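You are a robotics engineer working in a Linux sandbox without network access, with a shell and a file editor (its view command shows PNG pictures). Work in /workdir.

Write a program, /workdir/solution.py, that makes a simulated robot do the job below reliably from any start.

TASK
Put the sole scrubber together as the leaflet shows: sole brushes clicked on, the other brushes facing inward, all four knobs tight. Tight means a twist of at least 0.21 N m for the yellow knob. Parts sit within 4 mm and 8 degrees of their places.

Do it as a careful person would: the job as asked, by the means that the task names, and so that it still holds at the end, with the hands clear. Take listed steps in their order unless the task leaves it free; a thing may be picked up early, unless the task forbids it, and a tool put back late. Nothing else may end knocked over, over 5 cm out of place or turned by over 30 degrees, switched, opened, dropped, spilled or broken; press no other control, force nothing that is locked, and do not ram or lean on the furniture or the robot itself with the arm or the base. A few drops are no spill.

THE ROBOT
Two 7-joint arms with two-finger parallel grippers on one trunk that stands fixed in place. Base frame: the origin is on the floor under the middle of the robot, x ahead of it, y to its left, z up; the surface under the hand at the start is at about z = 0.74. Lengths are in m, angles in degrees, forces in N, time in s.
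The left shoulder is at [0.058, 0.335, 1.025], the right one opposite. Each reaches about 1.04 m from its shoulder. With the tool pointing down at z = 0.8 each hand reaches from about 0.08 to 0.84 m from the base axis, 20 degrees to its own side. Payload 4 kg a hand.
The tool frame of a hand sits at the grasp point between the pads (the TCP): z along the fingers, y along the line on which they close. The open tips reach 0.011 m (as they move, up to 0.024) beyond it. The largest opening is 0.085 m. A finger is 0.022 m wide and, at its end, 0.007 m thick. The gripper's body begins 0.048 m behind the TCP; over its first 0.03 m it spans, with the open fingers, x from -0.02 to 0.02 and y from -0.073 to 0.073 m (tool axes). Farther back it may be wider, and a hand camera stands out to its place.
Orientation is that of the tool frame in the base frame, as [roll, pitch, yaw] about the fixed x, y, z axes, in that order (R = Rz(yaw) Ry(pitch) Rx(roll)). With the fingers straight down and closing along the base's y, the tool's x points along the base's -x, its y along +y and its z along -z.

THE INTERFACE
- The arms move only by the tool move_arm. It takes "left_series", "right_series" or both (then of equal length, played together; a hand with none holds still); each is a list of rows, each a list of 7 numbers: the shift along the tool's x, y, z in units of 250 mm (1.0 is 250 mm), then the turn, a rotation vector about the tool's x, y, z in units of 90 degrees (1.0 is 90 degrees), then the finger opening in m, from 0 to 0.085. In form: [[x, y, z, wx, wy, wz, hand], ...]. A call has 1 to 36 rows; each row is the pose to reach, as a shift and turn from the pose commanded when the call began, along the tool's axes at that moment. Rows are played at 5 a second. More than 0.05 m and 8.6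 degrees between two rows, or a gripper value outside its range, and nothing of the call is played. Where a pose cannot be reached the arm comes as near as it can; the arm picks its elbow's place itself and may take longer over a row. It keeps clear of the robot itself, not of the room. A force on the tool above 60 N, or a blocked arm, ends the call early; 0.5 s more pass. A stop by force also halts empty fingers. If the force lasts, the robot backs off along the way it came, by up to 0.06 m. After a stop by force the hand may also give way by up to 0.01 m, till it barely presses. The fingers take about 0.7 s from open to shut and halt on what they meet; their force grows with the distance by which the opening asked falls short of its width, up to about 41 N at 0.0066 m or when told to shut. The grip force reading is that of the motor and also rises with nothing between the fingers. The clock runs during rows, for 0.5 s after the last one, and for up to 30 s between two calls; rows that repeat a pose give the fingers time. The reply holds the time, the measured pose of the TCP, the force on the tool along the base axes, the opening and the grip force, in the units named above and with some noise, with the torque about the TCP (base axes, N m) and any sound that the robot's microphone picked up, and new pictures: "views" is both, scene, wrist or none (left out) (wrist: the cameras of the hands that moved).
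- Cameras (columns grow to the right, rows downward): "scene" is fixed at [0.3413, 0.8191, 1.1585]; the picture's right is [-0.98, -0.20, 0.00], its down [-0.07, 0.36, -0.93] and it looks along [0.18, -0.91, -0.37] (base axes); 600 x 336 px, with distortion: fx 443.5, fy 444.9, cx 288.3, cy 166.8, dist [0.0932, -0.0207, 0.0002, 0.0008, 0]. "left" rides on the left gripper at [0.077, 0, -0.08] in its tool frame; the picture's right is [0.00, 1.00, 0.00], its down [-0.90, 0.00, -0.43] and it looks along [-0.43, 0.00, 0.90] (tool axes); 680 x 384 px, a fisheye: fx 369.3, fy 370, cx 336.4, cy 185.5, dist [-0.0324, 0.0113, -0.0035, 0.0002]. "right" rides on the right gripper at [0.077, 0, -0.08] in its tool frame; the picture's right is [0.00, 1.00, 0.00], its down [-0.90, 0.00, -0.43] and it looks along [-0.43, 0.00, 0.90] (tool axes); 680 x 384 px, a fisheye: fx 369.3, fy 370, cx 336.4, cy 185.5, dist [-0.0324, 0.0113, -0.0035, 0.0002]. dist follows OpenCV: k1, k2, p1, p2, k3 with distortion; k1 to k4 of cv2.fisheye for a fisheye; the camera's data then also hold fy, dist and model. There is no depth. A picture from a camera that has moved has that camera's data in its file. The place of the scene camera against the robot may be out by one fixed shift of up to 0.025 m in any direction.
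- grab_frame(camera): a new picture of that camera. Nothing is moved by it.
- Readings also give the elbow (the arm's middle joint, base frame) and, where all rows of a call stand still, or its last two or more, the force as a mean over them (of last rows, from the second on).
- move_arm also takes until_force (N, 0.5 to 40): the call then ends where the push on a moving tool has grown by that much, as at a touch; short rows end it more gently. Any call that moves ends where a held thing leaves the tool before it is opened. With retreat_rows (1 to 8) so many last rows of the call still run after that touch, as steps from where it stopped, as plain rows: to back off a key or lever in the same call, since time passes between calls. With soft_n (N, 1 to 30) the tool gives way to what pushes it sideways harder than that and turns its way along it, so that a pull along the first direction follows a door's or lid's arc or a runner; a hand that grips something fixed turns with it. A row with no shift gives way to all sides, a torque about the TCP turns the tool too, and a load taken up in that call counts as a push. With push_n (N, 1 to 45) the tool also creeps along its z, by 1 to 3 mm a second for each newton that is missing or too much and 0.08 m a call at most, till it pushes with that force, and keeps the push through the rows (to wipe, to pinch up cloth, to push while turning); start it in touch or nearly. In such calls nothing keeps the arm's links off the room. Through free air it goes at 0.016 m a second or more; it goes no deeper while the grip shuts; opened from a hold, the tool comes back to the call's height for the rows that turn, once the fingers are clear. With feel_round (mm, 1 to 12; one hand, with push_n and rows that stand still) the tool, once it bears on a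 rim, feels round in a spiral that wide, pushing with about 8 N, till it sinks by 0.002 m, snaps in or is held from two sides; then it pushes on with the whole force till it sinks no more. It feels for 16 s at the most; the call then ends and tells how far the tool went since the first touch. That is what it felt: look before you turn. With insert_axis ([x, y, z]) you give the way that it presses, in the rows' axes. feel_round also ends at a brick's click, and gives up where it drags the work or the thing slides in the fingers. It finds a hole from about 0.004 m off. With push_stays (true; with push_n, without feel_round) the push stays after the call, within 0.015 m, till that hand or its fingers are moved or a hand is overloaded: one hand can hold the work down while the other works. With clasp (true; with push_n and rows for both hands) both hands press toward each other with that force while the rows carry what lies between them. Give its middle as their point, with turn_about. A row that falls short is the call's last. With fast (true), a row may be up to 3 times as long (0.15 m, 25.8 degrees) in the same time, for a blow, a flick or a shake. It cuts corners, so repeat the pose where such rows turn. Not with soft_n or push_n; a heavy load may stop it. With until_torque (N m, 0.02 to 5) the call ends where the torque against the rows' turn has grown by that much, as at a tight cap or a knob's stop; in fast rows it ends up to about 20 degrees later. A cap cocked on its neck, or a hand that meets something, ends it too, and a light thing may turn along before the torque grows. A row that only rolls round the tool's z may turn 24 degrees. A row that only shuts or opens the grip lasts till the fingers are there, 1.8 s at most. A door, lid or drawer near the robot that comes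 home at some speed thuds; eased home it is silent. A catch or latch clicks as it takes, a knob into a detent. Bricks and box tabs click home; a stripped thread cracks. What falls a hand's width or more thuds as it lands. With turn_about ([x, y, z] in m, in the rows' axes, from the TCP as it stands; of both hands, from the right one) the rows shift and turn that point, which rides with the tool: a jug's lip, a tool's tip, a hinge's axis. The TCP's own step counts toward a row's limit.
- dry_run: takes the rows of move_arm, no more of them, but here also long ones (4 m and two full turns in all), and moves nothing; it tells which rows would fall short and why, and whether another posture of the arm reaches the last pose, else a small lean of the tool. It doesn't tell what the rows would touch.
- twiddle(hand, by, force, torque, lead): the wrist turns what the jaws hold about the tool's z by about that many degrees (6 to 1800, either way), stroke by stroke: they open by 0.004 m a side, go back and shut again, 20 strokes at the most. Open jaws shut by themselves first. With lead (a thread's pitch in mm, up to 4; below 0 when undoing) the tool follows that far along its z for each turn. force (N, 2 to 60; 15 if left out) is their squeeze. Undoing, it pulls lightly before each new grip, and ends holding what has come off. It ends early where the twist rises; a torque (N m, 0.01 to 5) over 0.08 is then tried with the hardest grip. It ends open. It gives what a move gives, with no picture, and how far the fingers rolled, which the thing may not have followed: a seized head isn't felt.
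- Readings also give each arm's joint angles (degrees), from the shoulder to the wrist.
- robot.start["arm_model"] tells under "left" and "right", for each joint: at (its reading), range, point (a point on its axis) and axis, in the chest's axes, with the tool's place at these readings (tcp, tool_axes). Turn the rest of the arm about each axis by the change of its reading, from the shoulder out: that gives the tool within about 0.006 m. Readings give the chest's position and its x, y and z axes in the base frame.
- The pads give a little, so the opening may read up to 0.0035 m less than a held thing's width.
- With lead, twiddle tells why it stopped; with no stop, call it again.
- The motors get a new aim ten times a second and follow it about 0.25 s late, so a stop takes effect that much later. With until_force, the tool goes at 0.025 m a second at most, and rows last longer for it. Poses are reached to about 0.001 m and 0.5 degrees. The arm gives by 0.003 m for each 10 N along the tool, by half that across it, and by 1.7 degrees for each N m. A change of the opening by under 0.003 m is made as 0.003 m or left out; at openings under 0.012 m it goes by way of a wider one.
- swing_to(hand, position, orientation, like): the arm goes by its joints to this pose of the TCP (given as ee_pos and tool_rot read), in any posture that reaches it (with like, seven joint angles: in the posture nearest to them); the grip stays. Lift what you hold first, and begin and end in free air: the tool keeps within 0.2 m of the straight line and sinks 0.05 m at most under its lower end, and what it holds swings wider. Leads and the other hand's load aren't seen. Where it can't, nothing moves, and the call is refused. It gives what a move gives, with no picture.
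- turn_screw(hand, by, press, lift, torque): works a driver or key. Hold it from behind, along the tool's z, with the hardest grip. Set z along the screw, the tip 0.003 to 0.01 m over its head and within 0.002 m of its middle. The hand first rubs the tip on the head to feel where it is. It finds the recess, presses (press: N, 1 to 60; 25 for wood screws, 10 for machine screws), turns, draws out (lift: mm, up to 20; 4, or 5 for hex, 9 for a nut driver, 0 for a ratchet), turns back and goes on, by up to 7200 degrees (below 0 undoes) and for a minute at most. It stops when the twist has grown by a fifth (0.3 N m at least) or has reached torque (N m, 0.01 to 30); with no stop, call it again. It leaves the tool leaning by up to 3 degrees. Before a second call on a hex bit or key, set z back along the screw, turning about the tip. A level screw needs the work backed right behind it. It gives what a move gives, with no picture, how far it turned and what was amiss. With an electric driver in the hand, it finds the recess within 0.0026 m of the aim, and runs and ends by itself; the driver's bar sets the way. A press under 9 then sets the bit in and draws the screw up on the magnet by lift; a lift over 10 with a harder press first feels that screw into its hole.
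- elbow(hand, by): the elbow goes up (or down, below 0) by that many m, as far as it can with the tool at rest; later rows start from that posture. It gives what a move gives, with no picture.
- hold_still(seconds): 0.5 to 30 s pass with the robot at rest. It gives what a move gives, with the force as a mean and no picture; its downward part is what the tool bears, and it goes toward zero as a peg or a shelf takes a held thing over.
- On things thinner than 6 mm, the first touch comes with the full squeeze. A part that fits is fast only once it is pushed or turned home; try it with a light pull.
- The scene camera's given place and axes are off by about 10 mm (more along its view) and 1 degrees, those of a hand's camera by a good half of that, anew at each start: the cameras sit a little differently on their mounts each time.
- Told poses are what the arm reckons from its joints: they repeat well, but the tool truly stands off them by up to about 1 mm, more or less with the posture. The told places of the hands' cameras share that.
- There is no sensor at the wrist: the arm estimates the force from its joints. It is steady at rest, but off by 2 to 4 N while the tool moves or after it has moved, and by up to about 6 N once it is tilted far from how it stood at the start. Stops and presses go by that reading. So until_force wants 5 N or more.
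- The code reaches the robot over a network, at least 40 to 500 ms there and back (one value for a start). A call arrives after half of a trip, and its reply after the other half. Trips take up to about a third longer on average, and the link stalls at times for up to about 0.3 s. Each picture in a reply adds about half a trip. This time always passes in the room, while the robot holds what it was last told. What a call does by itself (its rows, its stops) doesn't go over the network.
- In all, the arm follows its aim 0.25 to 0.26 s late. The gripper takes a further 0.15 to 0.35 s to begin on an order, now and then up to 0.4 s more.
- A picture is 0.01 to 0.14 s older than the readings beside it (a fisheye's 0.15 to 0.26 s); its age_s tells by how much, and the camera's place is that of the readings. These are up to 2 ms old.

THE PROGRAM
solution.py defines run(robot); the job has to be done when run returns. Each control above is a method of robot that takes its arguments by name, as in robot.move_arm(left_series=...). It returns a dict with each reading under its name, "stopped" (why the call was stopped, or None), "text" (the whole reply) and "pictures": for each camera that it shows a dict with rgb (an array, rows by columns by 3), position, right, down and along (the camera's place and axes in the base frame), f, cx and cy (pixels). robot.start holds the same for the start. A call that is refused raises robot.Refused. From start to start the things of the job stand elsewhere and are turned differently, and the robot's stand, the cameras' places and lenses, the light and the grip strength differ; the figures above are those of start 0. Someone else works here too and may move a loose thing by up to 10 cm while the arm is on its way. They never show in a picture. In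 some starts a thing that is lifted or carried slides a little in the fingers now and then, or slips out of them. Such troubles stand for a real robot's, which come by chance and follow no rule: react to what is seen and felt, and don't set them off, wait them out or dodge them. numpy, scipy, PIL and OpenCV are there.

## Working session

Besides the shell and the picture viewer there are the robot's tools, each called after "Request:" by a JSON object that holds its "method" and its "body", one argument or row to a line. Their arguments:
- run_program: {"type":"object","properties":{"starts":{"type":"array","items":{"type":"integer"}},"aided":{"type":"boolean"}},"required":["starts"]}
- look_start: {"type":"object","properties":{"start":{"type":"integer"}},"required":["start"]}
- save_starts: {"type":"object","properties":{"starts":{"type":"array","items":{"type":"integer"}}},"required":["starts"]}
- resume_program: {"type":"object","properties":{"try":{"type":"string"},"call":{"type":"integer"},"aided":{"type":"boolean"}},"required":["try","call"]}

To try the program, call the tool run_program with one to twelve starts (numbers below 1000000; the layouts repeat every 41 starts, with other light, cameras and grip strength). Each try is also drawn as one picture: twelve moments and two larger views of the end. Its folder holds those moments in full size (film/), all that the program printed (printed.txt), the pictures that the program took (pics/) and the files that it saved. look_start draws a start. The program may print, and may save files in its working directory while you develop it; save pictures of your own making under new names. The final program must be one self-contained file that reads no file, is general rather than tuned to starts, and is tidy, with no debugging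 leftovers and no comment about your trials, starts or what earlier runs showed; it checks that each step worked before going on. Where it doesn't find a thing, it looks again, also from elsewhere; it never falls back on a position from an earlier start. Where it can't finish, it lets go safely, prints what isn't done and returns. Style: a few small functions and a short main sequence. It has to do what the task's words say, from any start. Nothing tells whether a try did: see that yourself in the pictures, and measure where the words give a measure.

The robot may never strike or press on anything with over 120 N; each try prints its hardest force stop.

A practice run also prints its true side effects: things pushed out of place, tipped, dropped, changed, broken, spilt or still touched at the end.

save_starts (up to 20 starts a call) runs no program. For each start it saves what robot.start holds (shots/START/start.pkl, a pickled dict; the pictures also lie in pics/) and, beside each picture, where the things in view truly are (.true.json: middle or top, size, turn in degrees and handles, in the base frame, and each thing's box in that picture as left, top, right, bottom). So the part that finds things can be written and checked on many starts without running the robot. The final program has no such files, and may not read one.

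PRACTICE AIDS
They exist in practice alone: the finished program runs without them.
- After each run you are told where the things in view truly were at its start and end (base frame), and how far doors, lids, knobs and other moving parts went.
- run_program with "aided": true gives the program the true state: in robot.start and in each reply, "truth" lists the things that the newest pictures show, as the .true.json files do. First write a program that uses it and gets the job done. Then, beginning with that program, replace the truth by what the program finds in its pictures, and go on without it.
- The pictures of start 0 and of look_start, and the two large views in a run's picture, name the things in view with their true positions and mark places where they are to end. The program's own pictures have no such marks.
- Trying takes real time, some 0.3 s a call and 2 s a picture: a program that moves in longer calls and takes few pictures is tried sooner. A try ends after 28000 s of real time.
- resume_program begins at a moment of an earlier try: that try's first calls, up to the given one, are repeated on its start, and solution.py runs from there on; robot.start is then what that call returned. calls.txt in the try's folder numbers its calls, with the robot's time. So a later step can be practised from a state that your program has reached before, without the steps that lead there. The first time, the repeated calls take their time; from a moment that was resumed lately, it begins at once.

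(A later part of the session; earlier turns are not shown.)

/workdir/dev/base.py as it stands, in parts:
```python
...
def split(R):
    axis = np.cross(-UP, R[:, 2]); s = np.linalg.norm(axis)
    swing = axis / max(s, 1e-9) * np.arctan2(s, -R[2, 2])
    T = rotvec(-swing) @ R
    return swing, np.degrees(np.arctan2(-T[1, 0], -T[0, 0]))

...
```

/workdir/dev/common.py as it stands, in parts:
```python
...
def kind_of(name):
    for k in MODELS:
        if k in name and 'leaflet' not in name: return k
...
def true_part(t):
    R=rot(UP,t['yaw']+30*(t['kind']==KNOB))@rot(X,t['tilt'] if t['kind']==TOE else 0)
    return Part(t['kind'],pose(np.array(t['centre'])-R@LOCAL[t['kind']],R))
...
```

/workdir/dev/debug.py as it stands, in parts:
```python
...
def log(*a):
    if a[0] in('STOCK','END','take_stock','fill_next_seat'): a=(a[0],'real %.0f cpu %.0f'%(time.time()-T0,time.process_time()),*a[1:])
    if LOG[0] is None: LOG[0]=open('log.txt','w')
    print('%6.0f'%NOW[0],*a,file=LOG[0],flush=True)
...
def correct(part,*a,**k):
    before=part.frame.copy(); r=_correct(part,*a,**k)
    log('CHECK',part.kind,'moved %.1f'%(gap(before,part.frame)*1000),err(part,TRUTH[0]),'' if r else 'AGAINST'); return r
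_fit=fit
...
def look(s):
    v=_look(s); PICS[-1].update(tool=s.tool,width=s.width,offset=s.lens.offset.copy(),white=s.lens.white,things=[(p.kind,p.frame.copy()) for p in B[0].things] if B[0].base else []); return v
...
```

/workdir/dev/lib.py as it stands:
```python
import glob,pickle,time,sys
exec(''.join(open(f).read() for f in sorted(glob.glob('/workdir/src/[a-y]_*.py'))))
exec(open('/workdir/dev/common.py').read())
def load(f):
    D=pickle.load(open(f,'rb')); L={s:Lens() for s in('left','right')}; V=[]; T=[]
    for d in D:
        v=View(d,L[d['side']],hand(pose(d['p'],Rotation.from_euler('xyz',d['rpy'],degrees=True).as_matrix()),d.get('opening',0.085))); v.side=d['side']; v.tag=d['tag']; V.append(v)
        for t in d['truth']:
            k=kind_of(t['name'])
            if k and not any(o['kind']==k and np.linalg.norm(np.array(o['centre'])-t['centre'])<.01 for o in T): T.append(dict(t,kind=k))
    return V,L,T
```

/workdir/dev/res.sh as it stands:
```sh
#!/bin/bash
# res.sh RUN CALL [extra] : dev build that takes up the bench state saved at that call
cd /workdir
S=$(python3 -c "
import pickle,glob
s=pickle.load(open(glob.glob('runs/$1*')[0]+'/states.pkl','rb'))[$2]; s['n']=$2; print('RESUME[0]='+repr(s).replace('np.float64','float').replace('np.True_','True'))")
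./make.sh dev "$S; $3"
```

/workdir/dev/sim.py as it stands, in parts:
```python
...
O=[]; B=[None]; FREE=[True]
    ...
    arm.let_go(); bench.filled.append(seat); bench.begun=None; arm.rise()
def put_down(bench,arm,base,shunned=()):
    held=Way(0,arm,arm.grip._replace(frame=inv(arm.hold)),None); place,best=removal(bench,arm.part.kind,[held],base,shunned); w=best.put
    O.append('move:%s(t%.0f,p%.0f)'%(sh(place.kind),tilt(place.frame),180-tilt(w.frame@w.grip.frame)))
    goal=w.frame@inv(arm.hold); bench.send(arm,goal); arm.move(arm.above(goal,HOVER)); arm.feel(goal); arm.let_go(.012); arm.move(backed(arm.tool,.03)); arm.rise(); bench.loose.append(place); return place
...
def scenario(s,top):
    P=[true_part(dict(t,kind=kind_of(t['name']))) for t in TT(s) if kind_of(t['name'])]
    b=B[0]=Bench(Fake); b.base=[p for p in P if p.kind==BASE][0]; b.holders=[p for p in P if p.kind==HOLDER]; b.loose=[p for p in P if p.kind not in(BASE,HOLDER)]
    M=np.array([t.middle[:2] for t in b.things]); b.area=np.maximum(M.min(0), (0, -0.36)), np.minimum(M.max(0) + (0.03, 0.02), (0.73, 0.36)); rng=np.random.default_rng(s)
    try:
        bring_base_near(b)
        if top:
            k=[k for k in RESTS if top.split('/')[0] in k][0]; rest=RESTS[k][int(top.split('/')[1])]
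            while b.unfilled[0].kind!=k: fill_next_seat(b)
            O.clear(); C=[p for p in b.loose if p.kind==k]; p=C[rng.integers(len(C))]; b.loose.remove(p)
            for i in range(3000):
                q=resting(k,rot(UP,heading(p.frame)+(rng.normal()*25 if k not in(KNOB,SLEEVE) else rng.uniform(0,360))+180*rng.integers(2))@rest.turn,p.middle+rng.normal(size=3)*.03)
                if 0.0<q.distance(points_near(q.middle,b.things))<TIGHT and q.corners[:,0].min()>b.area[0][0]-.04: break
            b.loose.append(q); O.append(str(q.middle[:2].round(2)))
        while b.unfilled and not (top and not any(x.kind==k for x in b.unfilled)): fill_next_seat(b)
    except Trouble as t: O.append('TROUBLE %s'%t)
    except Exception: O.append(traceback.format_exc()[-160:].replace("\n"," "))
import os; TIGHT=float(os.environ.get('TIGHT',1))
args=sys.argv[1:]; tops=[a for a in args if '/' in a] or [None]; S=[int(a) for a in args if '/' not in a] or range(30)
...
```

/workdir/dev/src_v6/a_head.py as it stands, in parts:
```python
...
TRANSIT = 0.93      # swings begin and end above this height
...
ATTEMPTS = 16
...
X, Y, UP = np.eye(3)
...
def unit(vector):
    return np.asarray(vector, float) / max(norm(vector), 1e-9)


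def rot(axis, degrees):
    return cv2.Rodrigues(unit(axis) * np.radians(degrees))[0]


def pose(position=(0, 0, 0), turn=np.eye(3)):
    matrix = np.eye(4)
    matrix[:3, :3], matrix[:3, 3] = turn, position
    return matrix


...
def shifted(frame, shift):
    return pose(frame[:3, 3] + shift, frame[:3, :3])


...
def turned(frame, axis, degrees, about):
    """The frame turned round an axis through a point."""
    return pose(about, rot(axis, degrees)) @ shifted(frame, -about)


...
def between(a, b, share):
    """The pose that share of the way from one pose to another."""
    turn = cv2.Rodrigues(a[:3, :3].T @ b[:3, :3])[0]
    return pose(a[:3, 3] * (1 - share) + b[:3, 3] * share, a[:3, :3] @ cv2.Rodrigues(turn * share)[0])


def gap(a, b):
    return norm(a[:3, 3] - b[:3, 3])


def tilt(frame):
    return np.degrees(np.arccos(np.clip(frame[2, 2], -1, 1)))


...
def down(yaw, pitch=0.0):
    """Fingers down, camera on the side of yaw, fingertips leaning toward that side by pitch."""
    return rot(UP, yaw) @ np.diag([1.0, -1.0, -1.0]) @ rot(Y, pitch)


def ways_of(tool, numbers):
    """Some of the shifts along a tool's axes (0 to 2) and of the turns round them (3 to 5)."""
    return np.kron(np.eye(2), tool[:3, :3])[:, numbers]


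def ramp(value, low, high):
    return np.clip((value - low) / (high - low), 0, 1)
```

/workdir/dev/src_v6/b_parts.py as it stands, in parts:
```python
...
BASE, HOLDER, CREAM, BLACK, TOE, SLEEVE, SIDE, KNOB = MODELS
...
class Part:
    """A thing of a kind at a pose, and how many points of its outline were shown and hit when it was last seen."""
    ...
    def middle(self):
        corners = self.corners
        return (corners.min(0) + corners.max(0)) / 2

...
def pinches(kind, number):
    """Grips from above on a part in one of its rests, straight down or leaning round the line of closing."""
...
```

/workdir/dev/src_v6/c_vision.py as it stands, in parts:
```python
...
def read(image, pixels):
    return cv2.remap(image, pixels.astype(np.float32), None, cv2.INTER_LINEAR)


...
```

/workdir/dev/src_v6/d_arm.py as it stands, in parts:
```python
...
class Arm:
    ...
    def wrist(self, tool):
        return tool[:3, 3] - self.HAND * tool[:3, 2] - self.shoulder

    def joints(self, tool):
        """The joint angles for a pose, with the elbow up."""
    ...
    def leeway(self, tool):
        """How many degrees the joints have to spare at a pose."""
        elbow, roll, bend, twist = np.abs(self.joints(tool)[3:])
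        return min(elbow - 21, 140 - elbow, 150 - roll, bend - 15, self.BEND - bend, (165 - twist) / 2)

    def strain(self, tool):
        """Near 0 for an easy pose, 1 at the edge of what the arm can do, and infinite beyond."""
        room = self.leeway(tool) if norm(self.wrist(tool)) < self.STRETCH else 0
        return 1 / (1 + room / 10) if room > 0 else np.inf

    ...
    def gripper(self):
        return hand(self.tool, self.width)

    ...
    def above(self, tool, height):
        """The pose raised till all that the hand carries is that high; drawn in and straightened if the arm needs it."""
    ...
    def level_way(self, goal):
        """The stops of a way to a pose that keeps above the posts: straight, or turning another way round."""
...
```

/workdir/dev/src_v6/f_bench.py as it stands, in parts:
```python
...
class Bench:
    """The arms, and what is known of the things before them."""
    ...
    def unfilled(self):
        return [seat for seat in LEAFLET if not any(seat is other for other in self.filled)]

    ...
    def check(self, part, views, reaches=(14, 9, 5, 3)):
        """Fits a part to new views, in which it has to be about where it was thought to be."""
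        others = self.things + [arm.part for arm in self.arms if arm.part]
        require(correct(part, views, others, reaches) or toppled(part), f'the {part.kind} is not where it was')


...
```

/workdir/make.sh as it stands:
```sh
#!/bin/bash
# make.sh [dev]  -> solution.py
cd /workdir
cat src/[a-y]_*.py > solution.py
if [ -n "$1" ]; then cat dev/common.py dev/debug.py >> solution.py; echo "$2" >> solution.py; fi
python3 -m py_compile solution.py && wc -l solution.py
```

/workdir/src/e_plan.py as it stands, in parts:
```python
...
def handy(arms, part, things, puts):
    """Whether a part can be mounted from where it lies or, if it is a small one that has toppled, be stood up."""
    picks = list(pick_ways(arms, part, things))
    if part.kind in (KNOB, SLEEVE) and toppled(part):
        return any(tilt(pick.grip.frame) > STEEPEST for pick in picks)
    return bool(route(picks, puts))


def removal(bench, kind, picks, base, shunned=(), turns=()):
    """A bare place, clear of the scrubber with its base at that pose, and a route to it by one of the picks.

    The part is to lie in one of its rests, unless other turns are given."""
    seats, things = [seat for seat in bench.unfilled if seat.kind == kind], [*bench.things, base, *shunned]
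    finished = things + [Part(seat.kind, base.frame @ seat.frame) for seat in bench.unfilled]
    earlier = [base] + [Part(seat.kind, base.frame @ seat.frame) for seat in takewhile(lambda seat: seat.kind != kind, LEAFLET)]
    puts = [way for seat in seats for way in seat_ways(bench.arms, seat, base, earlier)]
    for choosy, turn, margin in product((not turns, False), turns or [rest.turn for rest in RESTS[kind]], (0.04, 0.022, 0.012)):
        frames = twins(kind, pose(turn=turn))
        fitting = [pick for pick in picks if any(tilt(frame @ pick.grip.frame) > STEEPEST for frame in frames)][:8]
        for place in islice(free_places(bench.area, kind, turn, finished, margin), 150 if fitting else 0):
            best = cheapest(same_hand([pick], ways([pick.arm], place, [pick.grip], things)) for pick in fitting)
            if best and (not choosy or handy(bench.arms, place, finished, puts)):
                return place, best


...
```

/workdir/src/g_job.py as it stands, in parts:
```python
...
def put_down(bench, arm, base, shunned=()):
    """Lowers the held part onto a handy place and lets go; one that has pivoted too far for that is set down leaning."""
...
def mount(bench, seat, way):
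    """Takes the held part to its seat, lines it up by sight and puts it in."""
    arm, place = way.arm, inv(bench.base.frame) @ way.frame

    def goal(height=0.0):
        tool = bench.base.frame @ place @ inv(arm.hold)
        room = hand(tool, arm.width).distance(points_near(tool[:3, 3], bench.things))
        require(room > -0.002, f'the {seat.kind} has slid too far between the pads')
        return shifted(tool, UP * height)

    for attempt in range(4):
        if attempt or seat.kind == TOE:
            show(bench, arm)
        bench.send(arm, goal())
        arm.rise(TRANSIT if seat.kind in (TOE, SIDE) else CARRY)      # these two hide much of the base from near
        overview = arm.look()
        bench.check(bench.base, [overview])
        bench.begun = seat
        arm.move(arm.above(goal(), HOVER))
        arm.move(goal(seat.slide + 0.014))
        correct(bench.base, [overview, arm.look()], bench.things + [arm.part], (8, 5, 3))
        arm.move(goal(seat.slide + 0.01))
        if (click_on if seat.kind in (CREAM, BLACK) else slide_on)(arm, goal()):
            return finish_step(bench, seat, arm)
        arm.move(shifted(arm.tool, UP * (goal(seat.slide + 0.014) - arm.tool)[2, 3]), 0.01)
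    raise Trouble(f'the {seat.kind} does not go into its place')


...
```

```bash
cd /workdir && python3 - <<'E'
def sub(f,a,b):
    s=open(f).read(); assert s.count(a)==1,(f,a,s.count(a)); open(f,'w').write(s.replace(a,b))
sub('src/e_plan.py','product((not turns, False), turns or','product((True, False), turns or')
sub('src/e_plan.py','if best and (not choosy or handy(','if best and (turns or not choosy or handy(')
sub('src/g_job.py','''        overview = arm.look()
        bench.check(bench.base, [overview])
        bench.begun = seat
''','''        overview, former = arm.look(), bench.base.frame
        bench.check(bench.base, [overview])
        bench.begun = seat
''')
sub('src/g_job.py','''        correct(bench.base, [overview, arm.look()], bench.things + [arm.part], (8, 5, 3))
''','''        correct(bench.base, [overview, arm.look()], bench.things + [arm.part], (8, 5, 3))
        if gap(former, bench.base.frame) < 0.008:      # the more the camera leans, the less a small correction is believed
            bench.base.frame = between(bench.base.frame, former, ramp(tilt(arm.tool), 170, 145) / 2)
''')
E
cat > dev/t25.py <<'E'
# put_down planning with pivoted holds
exec(open('/workdir/dev/sim.py').read().split('import os; TIGHT')[0].replace('def put_down(bench,arm,base,shunned=()):','def put_down_stub(bench,arm,base,shunned=()):'))
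import os
rng=np.random.default_rng(int(sys.argv[1]))
for s in rng.permutation(30)[:8]:
  for kind in (TOE,SIDE,CREAM,KNOB,SLEEVE):
    P=[true_part(dict(t,kind=kind_of(t['name']))) for t in TT(s) if kind_of(t['name'])]
    b=B[0]=Bench(Fake); b.base=[p for p in P if p.kind==BASE][0]; b.holders=[p for p in P if p.kind==HOLDER]; b.loose=[p for p in P if p.kind not in(BASE,HOLDER)]
    M=np.array([t.middle[:2] for t in b.things]); b.area=np.maximum(M.min(0), (0, -0.36)), np.minimum(M.max(0) + (0.03, 0.02), (0.73, 0.36))
    while b.unfilled[0].kind!=kind:
        k=b.unfilled[0].kind; b.filled.append(b.unfilled[0]); b.loose.remove([p for p in b.loose if p.kind==k][0])
    p=[p for p in b.loose if p.kind==kind][0]; b.loose.remove(p)
    G=pinches(kind,0); g=G[rng.integers(len(G))]; a=b.arms[rng.integers(2)]; piv=rng.uniform(-60,60)
    a.tool=pose((.5,.1*a.sign,1),down(0)); a.part,a.grip,a.hold=p,g,turned(inv(g.frame),Y,piv,UP*.01); a.width=g.width; a.opening=g.width-.012
    lean=180-tilt(inv(a.hold)); O.clear(); t0=time.time()
    try: q=put_down(b,a,b.base); r='tilt %.0f at %s'%(tilt(q.frame),q.middle.round(2))
    except Trouble as t: r='TROUBLE %s'%t
    print(s,kind,a.side,'lean %.0f piv %.0f'%(lean,piv),r,O,'%.0fs'%(time.time()-t0),flush=True)
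E
sed -i 's/place,best=removal(bench,arm.part.kind,\[held\],base,shunned)/place,best=removal(bench,arm.part.kind,[held],base,shunned)/' dev/sim.py
nproc; (for i in 1 2 3; do timeout 500 python3 dev/t25.py $i > /tmp/t25_$i.txt 2>&1 & done; wait); cat /tmp/t25_*.txt
```

```text
2
21 toe brush left lean 13 piv -29 TROUBLE the toe brush did not come down as it should [] 1s
21 side brush right lean 26 piv -26 TROUBLE the side brush did not come down as it should [] 1s
21 cream sole brush left lean 78 piv 58 TROUBLE the cream sole brush did not come down as it should [] 2s
21 knob right lean 57 piv 27 TROUBLE the knob did not come down as it should [] 0s
21 sleeve right lean 17 piv -27 TROUBLE the sleeve did not come down as it should [] 2s
16 toe brush left lean 86 piv 56 TROUBLE the toe brush did not come down as it should [] 2s
16 side brush right lean 66 piv -46 TROUBLE the side brush did not come down as it should [] 2s
16 cream sole brush right lean 13 piv 33 TROUBLE the cream sole brush did not come down as it should [] 4s
16 knob right lean 30 piv 50 TROUBLE the knob did not come down as it should [] 1s
16 sleeve left lean 17 piv 3 TROUBLE the sleeve did not come down as it should [] 2s
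7 toe brush left lean 95 piv -53 TROUBLE the toe brush did not come down as it should [] 0s
7 side brush right lean 62 piv 42 TROUBLE the side brush did not come down as it should [] 1s
7 cream sole brush right lean 39 piv -29 TROUBLE the cream sole brush did not come down as it should [] 2s
7 knob right lean 19 piv 1 TROUBLE the knob did not come down as it should [] 0s
7 sleeve right lean 60 piv 30 TROUBLE the sleeve did not come down as it should [] 1s
1 toe brush left lean 38 piv 38 TROUBLE the toe brush did not come down as it should [] 1s
1 side brush right lean 34 piv 34 TROUBLE the side brush did not come down as it should [] 1s
1 cream sole brush left lean 6 piv 36 TROUBLE the cream sole brush did not come down as it should [] 2s
1 knob left lean 70 piv -50 TROUBLE the knob did not come down as it should [] 0s
1 sleeve right lean 33 piv 43 TROUBLE the sleeve did not come down as it should [] 1s
3 toe brush right lean 45 piv -3 TROUBLE the toe brush did not come down as it should [] 0s
3 side brush left lean 89 piv -59 TROUBLE the side brush did not come down as it should [] 1s
3 cream sole brush right lean 16 piv 26 TROUBLE the cream sole brush did not come down as it should [] 2s
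3 knob right lean 46 piv -26 TROUBLE the knob did not come down as it should [] 0s
3 sleeve left lean 37 piv 17 TROUBLE the sleeve did not come down as it should [] 1s
28 toe brush right lean 14 piv 56 TROUBLE the toe brush did not come down as it should [] 2s
28 side brush left lean 40 piv -2 TROUBLE the side brush did not come down as it should [] 1s
28 cream sole brush right lean 29 piv -9 TROUBLE the cream sole brush did not come down as it should [] 5s
28 knob right lean 87 piv -57 TROUBLE the knob did not come down as it should [] 0s
28 sleeve right lean 70 piv 50 TROUBLE the sleeve did not come down as it should [] 2s
15 toe brush right lean 88 piv 46 TROUBLE the toe brush did not come down as it should [] 0s
15 side brush right lean 31 piv -31 TROUBLE the side brush did not come down as it should [] 1s
15 cream sole brush right lean 5 piv -35 TROUBLE the cream sole brush did not come down as it should [] 1s
15 knob right lean 94 piv -52 TROUBLE the knob did not come down as it should [] 0s
15 sleeve right lean 10 piv -40 TROUBLE the sleeve did not come down as it should [] 2s
11 toe brush left lean 32 piv -22 TROUBLE the toe brush did not come down as it should [] 2s
11 side brush right lean 39 piv -39 TROUBLE the side brush did not come down as it should [] 1s
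11 cream sole brush left lean 89 piv -59 TROUBLE the cream sole brush did not come down as it should [] 1s
11 knob left lean 39 piv -9 TROUBLE the knob did not come down as it should [] 0s
11 sleeve left lean 14 piv 16 TROUBLE the sleeve did not come down as it should [] 1s
15 toe brush right lean 17 piv 47 TROUBLE the toe brush did not come down as it should [] 1s
15 side brush right lean 64 piv -22 TROUBLE the side brush did not come down as it should [] 1s
15 cream sole brush right lean 39 piv -3 TROUBLE the cream sole brush did not come down as it should [] 1s
15 knob right lean 77 piv -47 TROUBLE the knob did not come down as it should [] 0s
15 sleeve left lean 16 piv -36 TROUBLE the sleeve did not come down as it should [] 1s
24 toe brush right lean 42 piv 22 TROUBLE the toe brush did not come down as it should [] 1s
24 side brush right lean 37 piv 17 TROUBLE the side brush did not come down as it should [] 2s
24 cream sole brush left lean 22 piv 2 TROUBLE the cream sole brush did not come down as it should [] 2s
24 knob right lean 1 piv 43 TROUBLE the knob did not come down as it should [] 0s
24 sleeve left lean 37 piv 47 TROUBLE the sleeve did not come down as it should [] 2s
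7 toe brush right lean 20 piv 40 TROUBLE the toe brush did not come down as it should [] 1s
7 side brush left lean 3 piv 23 TROUBLE the side brush did not come down as it should [] 1s
7 cream sole brush left lean 27 piv 3 TROUBLE the cream sole brush did not come down as it should [] 2s
7 knob left lean 48 piv -48 TROUBLE the knob did not come down as it should [] 0s
7 sleeve left lean 44 piv 24 TROUBLE the sleeve did not come down as it should [] 1s
26 toe brush left lean 18 piv 48 TROUBLE the toe brush did not come down as it should [] 1s
26 side brush right lean 4 piv -14 TROUBLE the side brush did not come down as it should [] 1s
26 cream sole brush right lean 41 piv 11 TROUBLE the cream sole brush did not come down as it should [] 2s
26 knob right lean 11 piv -11 TROUBLE the knob did not come down as it should [] 0s
26 sleeve left lean 59 piv -39 TROUBLE the sleeve did not come down as it should [] 2s
12 toe brush left lean 32 piv 12 TROUBLE the toe brush did not come down as it should [] 1s
12 side brush left lean 68 piv -58 TROUBLE the side brush did not come down as it should [] 1s
12 cream sole brush right lean 90 piv -48 TROUBLE the cream sole brush did not come down as it should [] 1s
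12 knob left lean 9 piv -1 TROUBLE the knob did not come down as it should [] 0s
12 sleeve right lean 30 piv 0 TROUBLE the sleeve did not come down as it should [] 1s
16 toe brush right lean 50 piv 30 TROUBLE the toe brush did not come down as it should [] 1s
16 side brush right lean 14 piv 14 TROUBLE the side brush did not come down as it should [] 1s
16 cream sole brush right lean 46 piv 56 TROUBLE the cream sole brush did not come down as it should ['HIT'] 3s
16 knob left lean 43 piv 23 TROUBLE the knob did not come down as it should [] 1s
16 sleeve right lean 13 piv -55 TROUBLE the sleeve did not come down as it should [] 2s
18 toe brush left lean 9 piv 51 TROUBLE the toe brush did not come down as it should [] 1s
18 side brush right lean 48 piv -58 TROUBLE the side brush did not come down as it should [] 1s
18 cream sole brush left lean 59 piv -59 TROUBLE the cream sole brush did not come down as it should [] 3s
18 knob right lean 77 piv -47 TROUBLE the knob did not come down as it should [] 0s
18 sleeve left lean 16 piv 58 TROUBLE the sleeve did not come down as it should [] 1s
14 toe brush left lean 42 piv -22 TROUBLE the toe brush did not come down as it should [] 1s
14 side brush left lean 3 piv -13 TROUBLE the side brush did not come down as it should [] 2s
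14 cream sole brush left lean 45 piv 3 TROUBLE the cream sole brush did not come down as it should ['HIT'] 4s
14 knob left lean 72 piv -42 TROUBLE the knob did not come down as it should [] 0s
14 sleeve left lean 35 piv -7 TROUBLE the sleeve did not come down as it should [] 2s
26 toe brush right lean 55 piv -25 TROUBLE the toe brush did not come down as it should [] 1s
26 side brush left lean 99 piv 57 TROUBLE the side brush did not come down as it should [] 1s
26 cream sole brush left lean 20 piv -22 TROUBLE the cream sole brush did not come down as it should [] 1s
26 knob right lean 10 piv 10 TROUBLE the knob did not come down as it should [] 0s
26 sleeve left lean 43 piv 33 TROUBLE the sleeve did not come down as it should [] 2s
20 toe brush left lean 45 piv 25 TROUBLE the toe brush did not come down as it should [] 1s
20 side brush left lean 29 piv -49 TROUBLE the side brush did not come down as it should [] 1s
20 cream sole brush right lean 22 piv 52 TROUBLE the cream sole brush did not come down as it should [] 4s
20 knob left lean 58 piv 16 TROUBLE the knob did not come down as it should [] 0s
20 sleeve left lean 39 piv 29 TROUBLE the sleeve did not come down as it should [] 2s
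23 toe brush right lean 24 piv -34 TROUBLE the toe brush did not come down as it should [] 50s
23 side brush right lean 1 piv 19 TROUBLE the side brush did not come down as it should [] 2s
23 cream sole brush right lean 38 piv 38 TROUBLE the cream sole brush did not come down as it should [] 1s
23 knob left lean 73 piv 31 TROUBLE the knob did not come down as it should [] 0s
23 sleeve right lean 38 piv -48 TROUBLE the sleeve did not come down as it should [] 1s
3 toe brush right lean 43 piv -13 TROUBLE the toe brush did not come down as it should [] 0s
3 side brush left lean 0 piv -42 TROUBLE the side brush did not come down as it should [] 1s
3 cream sole brush right lean 35 piv -25 TROUBLE the cream sole brush did not come down as it should [] 2s
3 knob right lean 57 piv -27 TROUBLE the knob did not come down as it should [] 0s
3 sleeve right lean 8 piv -12 TROUBLE the sleeve did not come down as it should [] 1s
27 toe brush right lean 46 piv -36 TROUBLE the toe brush did not come down as it should [] 0s
27 side brush left lean 12 piv 30 TROUBLE the side brush did not come down as it should [] 0s
27 cream sole brush right lean 2 piv 8 TROUBLE the cream sole brush did not come down as it should [] 2s
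27 knob right lean 7 piv -35 TROUBLE the knob did not come down as it should [] 0s
27 sleeve right lean 30 piv -40 TROUBLE the sleeve did not come down as it should [] 1s
12 toe brush right lean 27 piv 15 TROUBLE the toe brush did not come down as it should [] 1s
12 side brush right lean 98 piv 56 TROUBLE the side brush did not come down as it should [] 0s
12 cream sole brush right lean 5 piv 35 TROUBLE the cream sole brush did not come down as it should [] 1s
12 knob left lean 26 piv -16 TROUBLE the knob did not come down as it should [] 0s
12 sleeve left lean 37 piv -37 TROUBLE the sleeve did not come down as it should [] 1s
17 toe brush left lean 73 piv 43 TROUBLE the toe brush did not come down as it should [] 1s
17 side brush left lean 4 piv -24 TROUBLE the side brush did not come down as it should [] 1s
17 cream sole brush left lean 22 piv 42 TROUBLE the cream sole brush did not come down as it should [] 3s
17 knob right lean 5 piv 25 TROUBLE the knob did not come down as it should [] 0s
17 sleeve left lean 5 piv 5 TROUBLE the sleeve did not come down as it should [] 2s
28 toe brush right lean 12 piv -54 TROUBLE the toe brush did not come down as it should [] 1s
28 side brush right lean 6 piv -16 TROUBLE the side brush did not come down as it should [] 1s
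28 cream sole brush right lean 10 piv 20 TROUBLE the cream sole brush did not come down as it should ['HIT'] 3s
28 knob right lean 39 piv 3 TROUBLE the knob did not come down as it should [] 0s
28 sleeve right lean 26 piv -36 TROUBLE the sleeve did not come down as it should [] 1s
```

```bash
cd /workdir && sed -i 's/^import os$/import os\nArm.feel=lambda a,g,*k,**kk: setpose(a,shifted(g,UP*.012)) or True/' dev/t25.py && (for i in 1 2; do timeout 500 python3 dev/t25.py $i > /tmp/t25_$i.txt 2>&1 & done; wait); cat /tmp/t25_[12].txt | awk '{print}' | grep -v "tilt 0 " ; grep -c "tilt 0 " /tmp/t25_[12].txt; grep HIT /tmp/t25_[12].txt
```

```text
21 cream sole brush left lean 78 piv 58 tilt 33 at [ 0.42 -0.03  0.79] [] 2s
21 knob right lean 57 piv 27 tilt 63 at [0.4  0.01 0.76] [] 0s
16 toe brush left lean 86 piv 56 tilt 41 at [0.52 0.23 0.8 ] [] 1s
16 side brush right lean 66 piv -46 tilt 21 at [ 0.64 -0.15  0.78] [] 1s
7 toe brush left lean 95 piv -53 tilt 50 at [0.49 0.06 0.8 ] [] 0s
7 side brush right lean 62 piv 42 tilt 17 at [0.47 0.   0.78] [] 0s
7 sleeve right lean 60 piv 30 tilt 90 at [0.49 0.02 0.75] [] 1s
1 knob left lean 70 piv -50 tilt 63 at [ 0.45 -0.02  0.76] [] 0s
3 side brush left lean 89 piv -59 tilt 44 at [0.54 0.16 0.81] [] 1s
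28 knob right lean 87 piv -57 tilt 63 at [ 0.41 -0.06  0.76] [] 0s
28 sleeve right lean 70 piv 50 tilt 90 at [ 0.39 -0.04  0.75] [] 1s
15 toe brush right lean 88 piv 46 tilt 43 at [0.5  0.12 0.8 ] [] 0s
15 knob right lean 94 piv -52 tilt 63 at [0.5  0.08 0.76] [] 0s
11 cream sole brush left lean 89 piv -59 tilt 44 at [ 0.5  -0.12  0.8 ] [] 0s
15 side brush right lean 64 piv -22 tilt 19 at [0.5  0.12 0.78] [] 0s
15 knob right lean 77 piv -47 tilt 63 at [0.5  0.08 0.76] [] 0s
26 sleeve left lean 59 piv -39 tilt 90 at [ 0.45 -0.12  0.75] [] 1s
12 side brush left lean 68 piv -58 tilt 23 at [0.49 0.   0.79] [] 0s
12 cream sole brush right lean 90 piv -48 tilt 45 at [0.45 0.06 0.8 ] [] 0s
18 cream sole brush left lean 59 piv -59 tilt 14 at [0.52 0.12 0.77] [] 2s
18 knob right lean 77 piv -47 tilt 63 at [ 0.44 -0.04  0.76] [] 0s
14 knob left lean 72 piv -42 tilt 63 at [0.5  0.08 0.76] [] 0s
/tmp/t25_1.txt:26
/tmp/t25_2.txt:32
```

```bash
cd /workdir && grep -n "STATE\|CHOSE\|STOCK" runs/054_start137/log.txt | head; python3 - <<'E'
import pickle
S=pickle.load(open('/workdir/runs/054_start137/states.pkl','rb'))
for k,v in S.items(): print(k,v['where'],v['filled'])
E
ls runs/052_start137/pics | tail -50 | head -20; cat runs/052_start137/pics/*207* 2>/dev/null | head -c 0; ls runs/052_start137
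```

```text
27:    97 STOCK real 72 cpu 17 
45:    97 STATE 24 stocked
114:   207 STATE 76 fill
116:   207 CHOSE cream sole brush [0.801 0.367 0.756] left p10 left p10 cost 3.0
146:   240 STATE 97 fill
148:   240 CHOSE black sole brush [0.771 0.309 0.756] left p10 left p10 cost 3.4
178:   271 STATE 118 fill
180:   271 CHOSE black sole brush [0.726 0.252 0.756] left p0 left p0 cost 2.5
211:   308 STATE 140 fill
213:   308 CHOSE toe brush [0.584 0.352 0.756] left p0 right p42 cost 7.5
24 stocked []
76 fill []
97 fill [0]
118 fill [0, 1]
140 fill [0, 1, 2]
207_left.json
207_left.png
212_right.json
212_right.png
215_right.json
215_right.png
225_left.json
225_left.png
229_right.json
229_right.png
233_right.json
233_right.png
244_left.json
244_left.png
248_left.json
248_left.png
253_left.json
253_left.png
257_left.json
257_left.png
calls.txt
film
film.png
pics
printed.txt
solution.py
```

```bash
cd /workdir && cat > /tmp/hook.py <<'E'
RESUME[0]['where']='stock'; RESUME[0]['n']=206; QUICK[0]=True; ATTEMPTS=5
_i3=Bench.__init__
def i3(b,r):
    _i3(b,r)
    b.loose=[p for p in b.loose if p.kind!=TOE]
    a,w=b.arms[1],b.arms[0]; a.parked=w.parked=False
    a.opening=.02; v=w.look(); C=[]
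    for g in pinches(TOE,0):
        if 180-tilt(g.frame)>40:
            for piv in (-22,22):
                p=Part(TOE,a.tool@turned(inv(g.frame),Y,piv,UP*.01)); _fit([p],[v],[a.gripper()],(30,20,12,7,4,3),None,ways_of(a.tool,[0,2,4])); C.append((p.hits,p,g))
    _,p,g=max(C,key=lambda c:c[0]); a.part,a.grip,a.hold=p,g,inv(a.tool)@p.frame
    log('HOOK',p.match,p.shown,180-tilt(inv(a.hold)))
Bench.__init__=i3
STOP[0]=lambda name,b: len(b.filled)>3
E
dev/res.sh 054_start137 140 "$(cat /tmp/hook.py)"
```

```text
1731 solution.py
```

Request:
{"method": "resume_program", "body": {
  "try": "052_start137",
  "call": 206,
  "aided": true
}}

```text
start 137: the program ran to its end; ended at 507 s after 27 calls; force stops 0; side effects: sc toe is still touched; picture: runs/055_start137/film.png
truly, at the start (base frame, m): scrubber base middle [0.676, 0.072, 0.792], turned -88.0 degrees; red toe brush middle [0.583, 0.353, 0.758], turned -108.0 degrees; blue side brush middle [0.701, -0.106, 0.76], turned -77.0 degrees; blue side brush middle [0.685, -0.238, 0.76], turned 144.0 degrees; spacer sleeve middle [0.52, 0.153, 0.759], turned 131.0 degrees; spacer sleeve middle [0.507, -0.137, 0.759], turned 37.0 degrees; spacer sleeve middle [0.519, 0.211, 0.759], turned 103.0 degrees; spacer sleeve middle [0.822, -0.04, 0.759], turned 131.0 degrees; black sole brush middle [0.727, 0.253, 0.758], turned -88.0 degrees; cream sole brush middle [0.801, 0.369, 0.758], turned -92.0 degrees; black sole brush middle [0.771, 0.31, 0.758], turned -81.0 degrees; yellow knob middle [0.567, 0.236, 0.75], turned -121.0 degrees; yellow knob middle [0.474, 0.393, 0.75], turned -97.0 degrees; yellow knob middle [0.552, -0.196, 0.75], turned -39.0 degrees; yellow knob middle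 [0.502, 0.001, 0.75], turned -56.0 degrees; lace spool middle [0.635, -0.39, 0.752], turned 90.0 degrees
truly, at the end (base frame, m): scrubber base middle [0.632, 0.073, 0.792], turned -88.0 degrees; red toe brush middle [0.523, 0.253, 0.985], turned -159.0 degrees; blue side brush middle [0.701, -0.106, 0.76], turned -77.0 degrees; blue side brush middle [0.685, -0.238, 0.76], turned 144.0 degrees; spacer sleeve middle [0.475, -0.002, 0.759], turned -110.0 degrees; spacer sleeve middle [0.507, -0.137, 0.759], turned 37.0 degrees; spacer sleeve middle [0.519, 0.211, 0.759], turned 103.0 degrees; spacer sleeve middle [0.822, -0.04, 0.759], turned 131.0 degrees; black sole brush middle [0.619, 0.12, 0.772], turned -88.0 degrees; cream sole brush middle [0.62, 0.073, 0.772], turned -89.0 degrees; black sole brush middle [0.622, 0.026, 0.772], turned -88.0 degrees; yellow knob middle [0.567, 0.236, 0.75], turned -121.0 degrees; yellow knob middle [0.474, 0.393, 0.75], turned -97.0 degrees; yellow knob middle [0.552, -0.196, 0.75], turned -39.0 degrees; yellow knob middle [0.477, -0.223, 0.75], turned 180.0 degrees; red tape gun middle [0.647, 0.524, 0.769], turned 10.0 degrees
the right arm fell short
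the right arm fell short
the right arm fell short
the right arm fell short
the right arm fell short
the right arm fell short
the right arm fell short
the right arm fell short
Not done: toe brush, sleeve, sleeve, sleeve, sleeve, side brush, side brush, knob, knob, knob, knob
```

```bash
cd /workdir && cut -c1-220 runs/055_start137/log.txt | head -70
```

```text
     0    #207 look l pic0
     0 HOOK 0.9882352941176471 85 60.18893068843143
     0 free_hands
   470    #208 move_ l  [0.5822, 0.1252, 1.0784] [135, 0, 0] w 0.0852 F [0, 1, -1] J [0, -46, 12]  
   470 put_down right base
   470 show right
   473    #209 swing l  [0.3595, 0.5003, 1.1003] [180, 0, 30] w 0.0852 F [-1, 0, -1] J [5, 0, 0]  
   474    #210 move_ r  [0.5795, -0.0301, 0.9903] [-158, 0, 0] w 0.032 F [0, 1, 0] J [-2, -22, -12]  
   477    #211 swing l  [0.5883, 0.125, 1.0802] [135, 0, 0] w 0.0852 F [-2, 1, -1] J [0, -46, 12]  
   477    #212 look l pic1
   477 CHECK toe brush moved 1.8 0.6,-1.5,-1.7 y0 t-0 m0.97/86 
   477 INHAND before 1.4,-2.2,-0.2 y0 t-0 m0.99/85 
   482    #213 swing l  [0.3598, 0.5001, 1.1004] [180, 0, 30] w 0.0852 F [-1, -1, -1] J [4, -1, 1]  
   483    #214 move_ r  [0.5799, -0.0298, 1.0332] [-158, 0, 0] w 0.032 F [2, 2, 0] J [-1, -21, -15]  
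   483 REFUSED swing_to it found no way there; nothing moved
   485    #216 swing r  [0.5201, -0.2003, 1.0603] [-180, 0, 0] w 0.032 F [2, 1, 0] J [0, 0, -15]  
   485 REFUSED swing_to it found no way there; nothing moved
   494    #218 move_ r  [0.4898, 0.2457, 1.0286] [-167, 42, -148] w 0.032 F [2, -1, -2] J [123, -86, -175]  ['right hand out of reach, approached as far as the arm can: row 26 (row 26: joint 7 at its end (1 is at the sho
   495    #219 move_ r  [0.4893, 0.2461, 1.0288] [-167, 42, -148] w 0.032 F [0, -1, -3] J [123, -86, -175]  ['right hand out of reach, approached as far as the arm can: row 1 (row 1: joint 7 at its end (1 is at the shoul
   495 TROUBLE the right arm fell short
   495 free_hands
   495 put_down right base
   495 show right
   496    #220 move_ r  [0.4893, 0.2461, 1.0288] [-167, 42, -148] w 0.032 F [0, -1, -2] J [123, -86, -175]  ['right hand out of reach, approached as far as the arm can: row 1 (row 1: joint 7 at its end (1 is at the shoul
   496    #221 move_ r  [0.4893, 0.2461, 1.0288] [-167, 42, -148] w 0.032 F [0, -1, -3] J [123, -86, -175]  ['right hand out of reach, approached as far as the arm can: row 1 (row 1: joint 7 at its end (1 is at the shoul
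   496 TROUBLE the right arm fell short
   496 free_hands
   496 put_down right base
   496 show right
   497    #222 move_ r  [0.4893, 0.2461, 1.0288] [-167, 42, -148] w 0.032 F [0, -1, -2] J [123, -86, -175]  ['right hand out of reach, approached as far as the arm can: row 1 (row 1: joint 7 at its end (1 is at the shoul
   498    #223 move_ r  [0.4893, 0.2461, 1.0288] [-167, 42, -148] w 0.032 F [0, -1, -2] J [123, -86, -175]  ['right hand out of reach, approached as far as the arm can: row 1 (row 1: joint 7 at its end (1 is at the shoul
   498 TROUBLE the right arm fell short
   498 free_hands
   498 put_down right base
   498 show right
   499    #224 move_ r  [0.4893, 0.2461, 1.0288] [-167, 42, -148] w 0.032 F [0, -1, -2] J [123, -86, -175]  ['right hand out of reach, approached as far as the arm can: row 1 (row 1: joint 7 at its end (1 is at the shoul
   500    #225 move_ r  [0.4893, 0.2461, 1.0288] [-167, 42, -148] w 0.032 F [0, -1, -2] J [123, -86, -175]  ['right hand out of reach, approached as far as the arm can: row 1 (row 1: joint 7 at its end (1 is at the shoul
   500 TROUBLE the right arm fell short
   500 free_hands
   500 put_down right base
   500 show right
   501    #226 move_ r  [0.4893, 0.2461, 1.0288] [-167, 42, -148] w 0.032 F [0, -1, -2] J [123, -86, -175]  ['right hand out of reach, approached as far as the arm can: row 1 (row 1: joint 7 at its end (1 is at the shoul
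   502    #227 move_ r  [0.4893, 0.2461, 1.0288] [-167, 42, -148] w 0.032 F [0, -1, -3] J [123, -86, -175]  ['right hand out of reach, approached as far as the arm can: row 1 (row 1: joint 7 at its end (1 is at the shoul
   502 TROUBLE the right arm fell short
   502 free_hands
   502 put_down right base
   502 show right
   502    #228 move_ r  [0.4893, 0.2461, 1.0288] [-167, 42, -148] w 0.032 F [0, -1, -2] J [123, -86, -175]  ['right hand out of reach, approached as far as the arm can: row 1 (row 1: joint 7 at its end (1 is at the shoul
   503    #229 move_ r  [0.4893, 0.2461, 1.0288] [-167, 42, -148] w 0.032 F [0, -1, -2] J [123, -86, -175]  ['right hand out of reach, approached as far as the arm can: row 1 (row 1: joint 7 at its end (1 is at the shoul
   503 TROUBLE the right arm fell short
   503 free_hands
   503 put_down right base
   503 show right
   504    #230 move_ r  [0.4893, 0.2461, 1.0288] [-167, 42, -148] w 0.032 F [0, -1, -2] J [123, -86, -175]  ['right hand out of reach, approached as far as the arm can: row 1 (row 1: joint 7 at its end (1 is at the shoul
   505    #231 move_ r  [0.4893, 0.2461, 1.0288] [-167, 42, -148] w 0.032 F [0, -1, -2] J [123, -86, -175]  ['right hand out of reach, approached as far as the arm can: row 1 (row 1: joint 7 at its end (1 is at the shoul
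   505 TROUBLE the right arm fell short
   505 free_hands
   505 put_down right base
   505 show right
   506    #232 move_ r  [0.4893, 0.2461, 1.0288] [-167, 42, -148] w 0.032 F [0, -1, -2] J [123, -86, -175]  ['right hand out of reach, approached as far as the arm can: row 1 (row 1: joint 7 at its end (1 is at the shoul
   507    #233 move_ r  [0.4893, 0.2461, 1.0288] [-167, 42, -148] w 0.032 F [0, -1, -2] J [123, -86, -175]  ['right hand out of reach, approached as far as the arm can: row 1 (row 1: joint 7 at its end (1 is at the shoul
   507 TROUBLE the right arm fell short
   507 END real 352 cpu 3
```

```bash
cd /workdir && grep -B4 -A4 REFUSED runs/049_start36/log.txt | cut -c1-200 | head -60; echo ------; grep -B4 -A6 REFUSED runs/050_start36/log.txt | cut -c1-200 | head -60; grep -c REFUSED runs/04[0-6]*/log.txt | grep -v ":0"
```

```text
  1462    #584 move_ l  [0.6883, 0.1058, 0.7753] [-180, 30, 90] w 0.05 F [1, -1, -2] J [-2, -34, -77]  
  1464    #585 move_ l  [0.6883, 0.1052, 0.9052] [-180, 30, 90] w 0.05 F [0, 0, -4] J [0, -32, -85]  
  1464 mount side brush
  1465    #586 move_ l  [0.6883, 0.106, 0.9655] [-180, 30, 90] w 0.05 F [2, -3, -3] J [1, -32, -90]  
  1465 REFUSED swing_to it found no way there; nothing moved
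  1465 GOAL left [ 0.6251 -0.2119  0.9656] joints [ 53.  62.   0.  25.  25.  75. 123.] from [0.6883 0.106  0.9655] [  7.  51.   0.  50. -31.  78. -91.] wrist 0.71753670600101 leeway 4.303373330113537
  1465 GOALMAT [[-0.8658024833378593, -0.022688024623764957, 0.4998712968201594, 0.6251158905866019], [-0.01964840568586735, 0.9997425936403186, 0.011344012311882486, -0.21185005056233894], [-0.499999
  1465 DRY left hand would fall short: row 1 (row 1: joint 7 at its end (1 is at the shoulder); short by 0.063 m and 18.0 degrees; another posture of the arm reaches the last pose)
  1470    #588 swing l  [0.5205, 0.1997, 1.0598] [180, 0, 0] w 0.05 F [3, -1, -3] J [-1, 0, -16]  
  1470 REFUSED swing_to it found no way there; nothing moved
  1470 GOAL left [ 0.6251 -0.2119  0.9656] joints [ 53.  62.   0.  25.  25.  75. 123.] from [0.5205 0.1997 1.0598] [ 16.  24.   0.  74.  -0.  83. -16.] wrist 0.71753670600101 leeway 4.303373330113537
  1470 GOALMAT [[-0.8658024833378593, -0.022688024623764957, 0.4998712968201594, 0.6251158905866019], [-0.01964840568586735, 0.9997425936403186, 0.011344012311882486, -0.21185005056233894], [-0.499999
  1470 DRY every row is in reach
  1470 free_hands
------
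  1462    #584 move_ l  [0.6886, 0.1048, 0.7759] [-180, 30, 90] w 0.05 F [0, -2, -1] J [-1, -35, -77]  
  1464    #585 move_ l  [0.6879, 0.1053, 0.9051] [180, 30, 90] w 0.05 F [0, -1, -3] J [1, -33, -84]  
  1464 mount side brush
  1466    #586 move_ l  [0.6881, 0.1051, 0.9657] [180, 30, 90] w 0.05 F [1, -2, -3] J [2, -32, -89]  
  1466 REFUSED swing_to it found no way there; nothing moved
  1470    #588 swing l  [0.5207, 0.2, 1.06] [-180, 0, 0] w 0.05 F [3, -1, -3] J [-1, 0, -16]  
  1470 REFUSED swing_to it found no way there; nothing moved
  1477    #590 move_ l  [0.6238, -0.2122, 0.9679] [-180, 30, -179] w 0.05 F [2, 0, -2] J [-23, 46, 117]  
  1477    #591 look l pic10
  1477 CHECK base moved 3.1 -2.2,-0.8,0.0 y0 t0 m0.80/20 
  1479    #592 move_ l  [0.6221, -0.2126, 0.8932] [-180, 30, -179] w 0.05 F [2, -1, -4] J [-21, 48, 110]  
  1480    #593 move_ l  [0.622, -0.2118, 0.8937] [180, 30, -179] w 0.05 F [1, -1, -4] J [-21, 48, 111]  
  1480    #594 look l pic11
runs/044_start49/log.txt:1
```

```bash
cd /workdir && cat > dev/t26.py <<'E'
exec(open('/workdir/dev/sim.py').read().split('import os; TIGHT')[0])
b=Bench(Fake); B[0]=b; a=b.arms[1]; rng=np.random.default_rng(0); a.width=.03
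easy=pose((0.52,0.2*a.sign,1.06),down(0)); n=ok=st=0; bad=[]
def fk(a,j):
    bearing,lean,_,elbow,roll,bend,twist=j
    upper=rot(UP,-a.sign*bearing)@rot(Y,lean); fore=upper@rot(Y,elbow); turn=fore@rot(UP,a.sign*roll)@rot(Y,bend)@rot(UP,-a.sign*twist)
    return pose(a.shoulder+a.UPPER*upper[:,2]+a.FORE*fore[:,2]+a.HAND*turn[:,2],turn)
print(np.abs(fk(a,a.joints(easy))-easy).max())
dev=[];dip=[]
while n<400:
    t=pose((rng.uniform(.4,.85),rng.uniform(-.45,.35),.78),down(rng.uniform(0,360),rng.uniform(-50,50)))
    if a.strain(t)==np.inf or a.strain(shifted(t,UP*.1))==np.inf: continue
    g=a.above(t,TRANSIT); a.tool=easy; n+=1
    s=a.level_way(g); ok+=bool(s); st+=len(s)==1
    J=np.linspace(a.joints(easy),a.joints(g),30); P=[fk(a,j) for j in J]
    assert np.abs(P[-1]-g).max()<1e-6,(P[-1],g)
    u=unit(g[:3,3]-easy[:3,3]); d=[p[:3,3]-easy[:3,3] for p in P]; dev.append(max(norm(x-u*np.clip(x@u,0,gap(g,easy))) for x in d)); dip.append(min(p[2,3] for p in P)-min(g[2,3],easy[2,3]))
    if not s: bad.append((a.joints(g).round(),round(a.leeway(g)),round(dev[-1],2),round(dip[-1],3)))
print(n,ok,st,np.percentile(dev,[50,90,99,100]),np.percentile(dip,[0,1,10,50]))
for x in bad[:25]: print(x)
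t=pose((0.49,0.246,1.03),Rotation.from_euler('xyz',[-167,42,-148],degrees=True).as_matrix()); print(a.joints(t),a.leeway(t),norm(a.wrist(t)))
E
python3 dev/t26.py
```

```text
1.8414010660284998Traceback (most recent call last):
  File "/workdir/dev/t26.py", line 16, in <module>
    assert np.abs(P[-1]-g).max()<1e-6,(P[-1],g)
           ^^^^^^^^^^^^^^^^^^^^^^^^^^
AssertionError: (array([[ 0.8347, -0.5372, -0.1215,  0.4127],
       [-0.5503, -0.8046, -0.2231, -0.3506],
       [ 0.0221,  0.2531, -0.9672,  0.9552],
       [ 0.    ,  0.    ,  0.    ,  1.    ]]), array([[-0.4626, -0.8782, -0.1215,  0.4127],
       [-0.8494,  0.4783, -0.2231, -0.3506],
       [ 0.2541,  0.    , -0.9672,  0.9552],
       [ 0.    ,  0.    ,  0.    ,  1.    ]]))
```

```bash
cd /workdir && sed -i 's/rot(UP,-a.sign\*twist)/rot(UP,a.sign*twist-180)/' dev/t26.py && python3 dev/t26.py
```

```text
4.440892098500626e-16
400 400 385 [0.0169 0.0541 0.1024 0.1285] [-0. -0. -0.  0.]
[ 67.4217  40.9625   0.      65.3972  43.9646  53.939  119.0558] 22.972093076781483 0.6212151247721899
```

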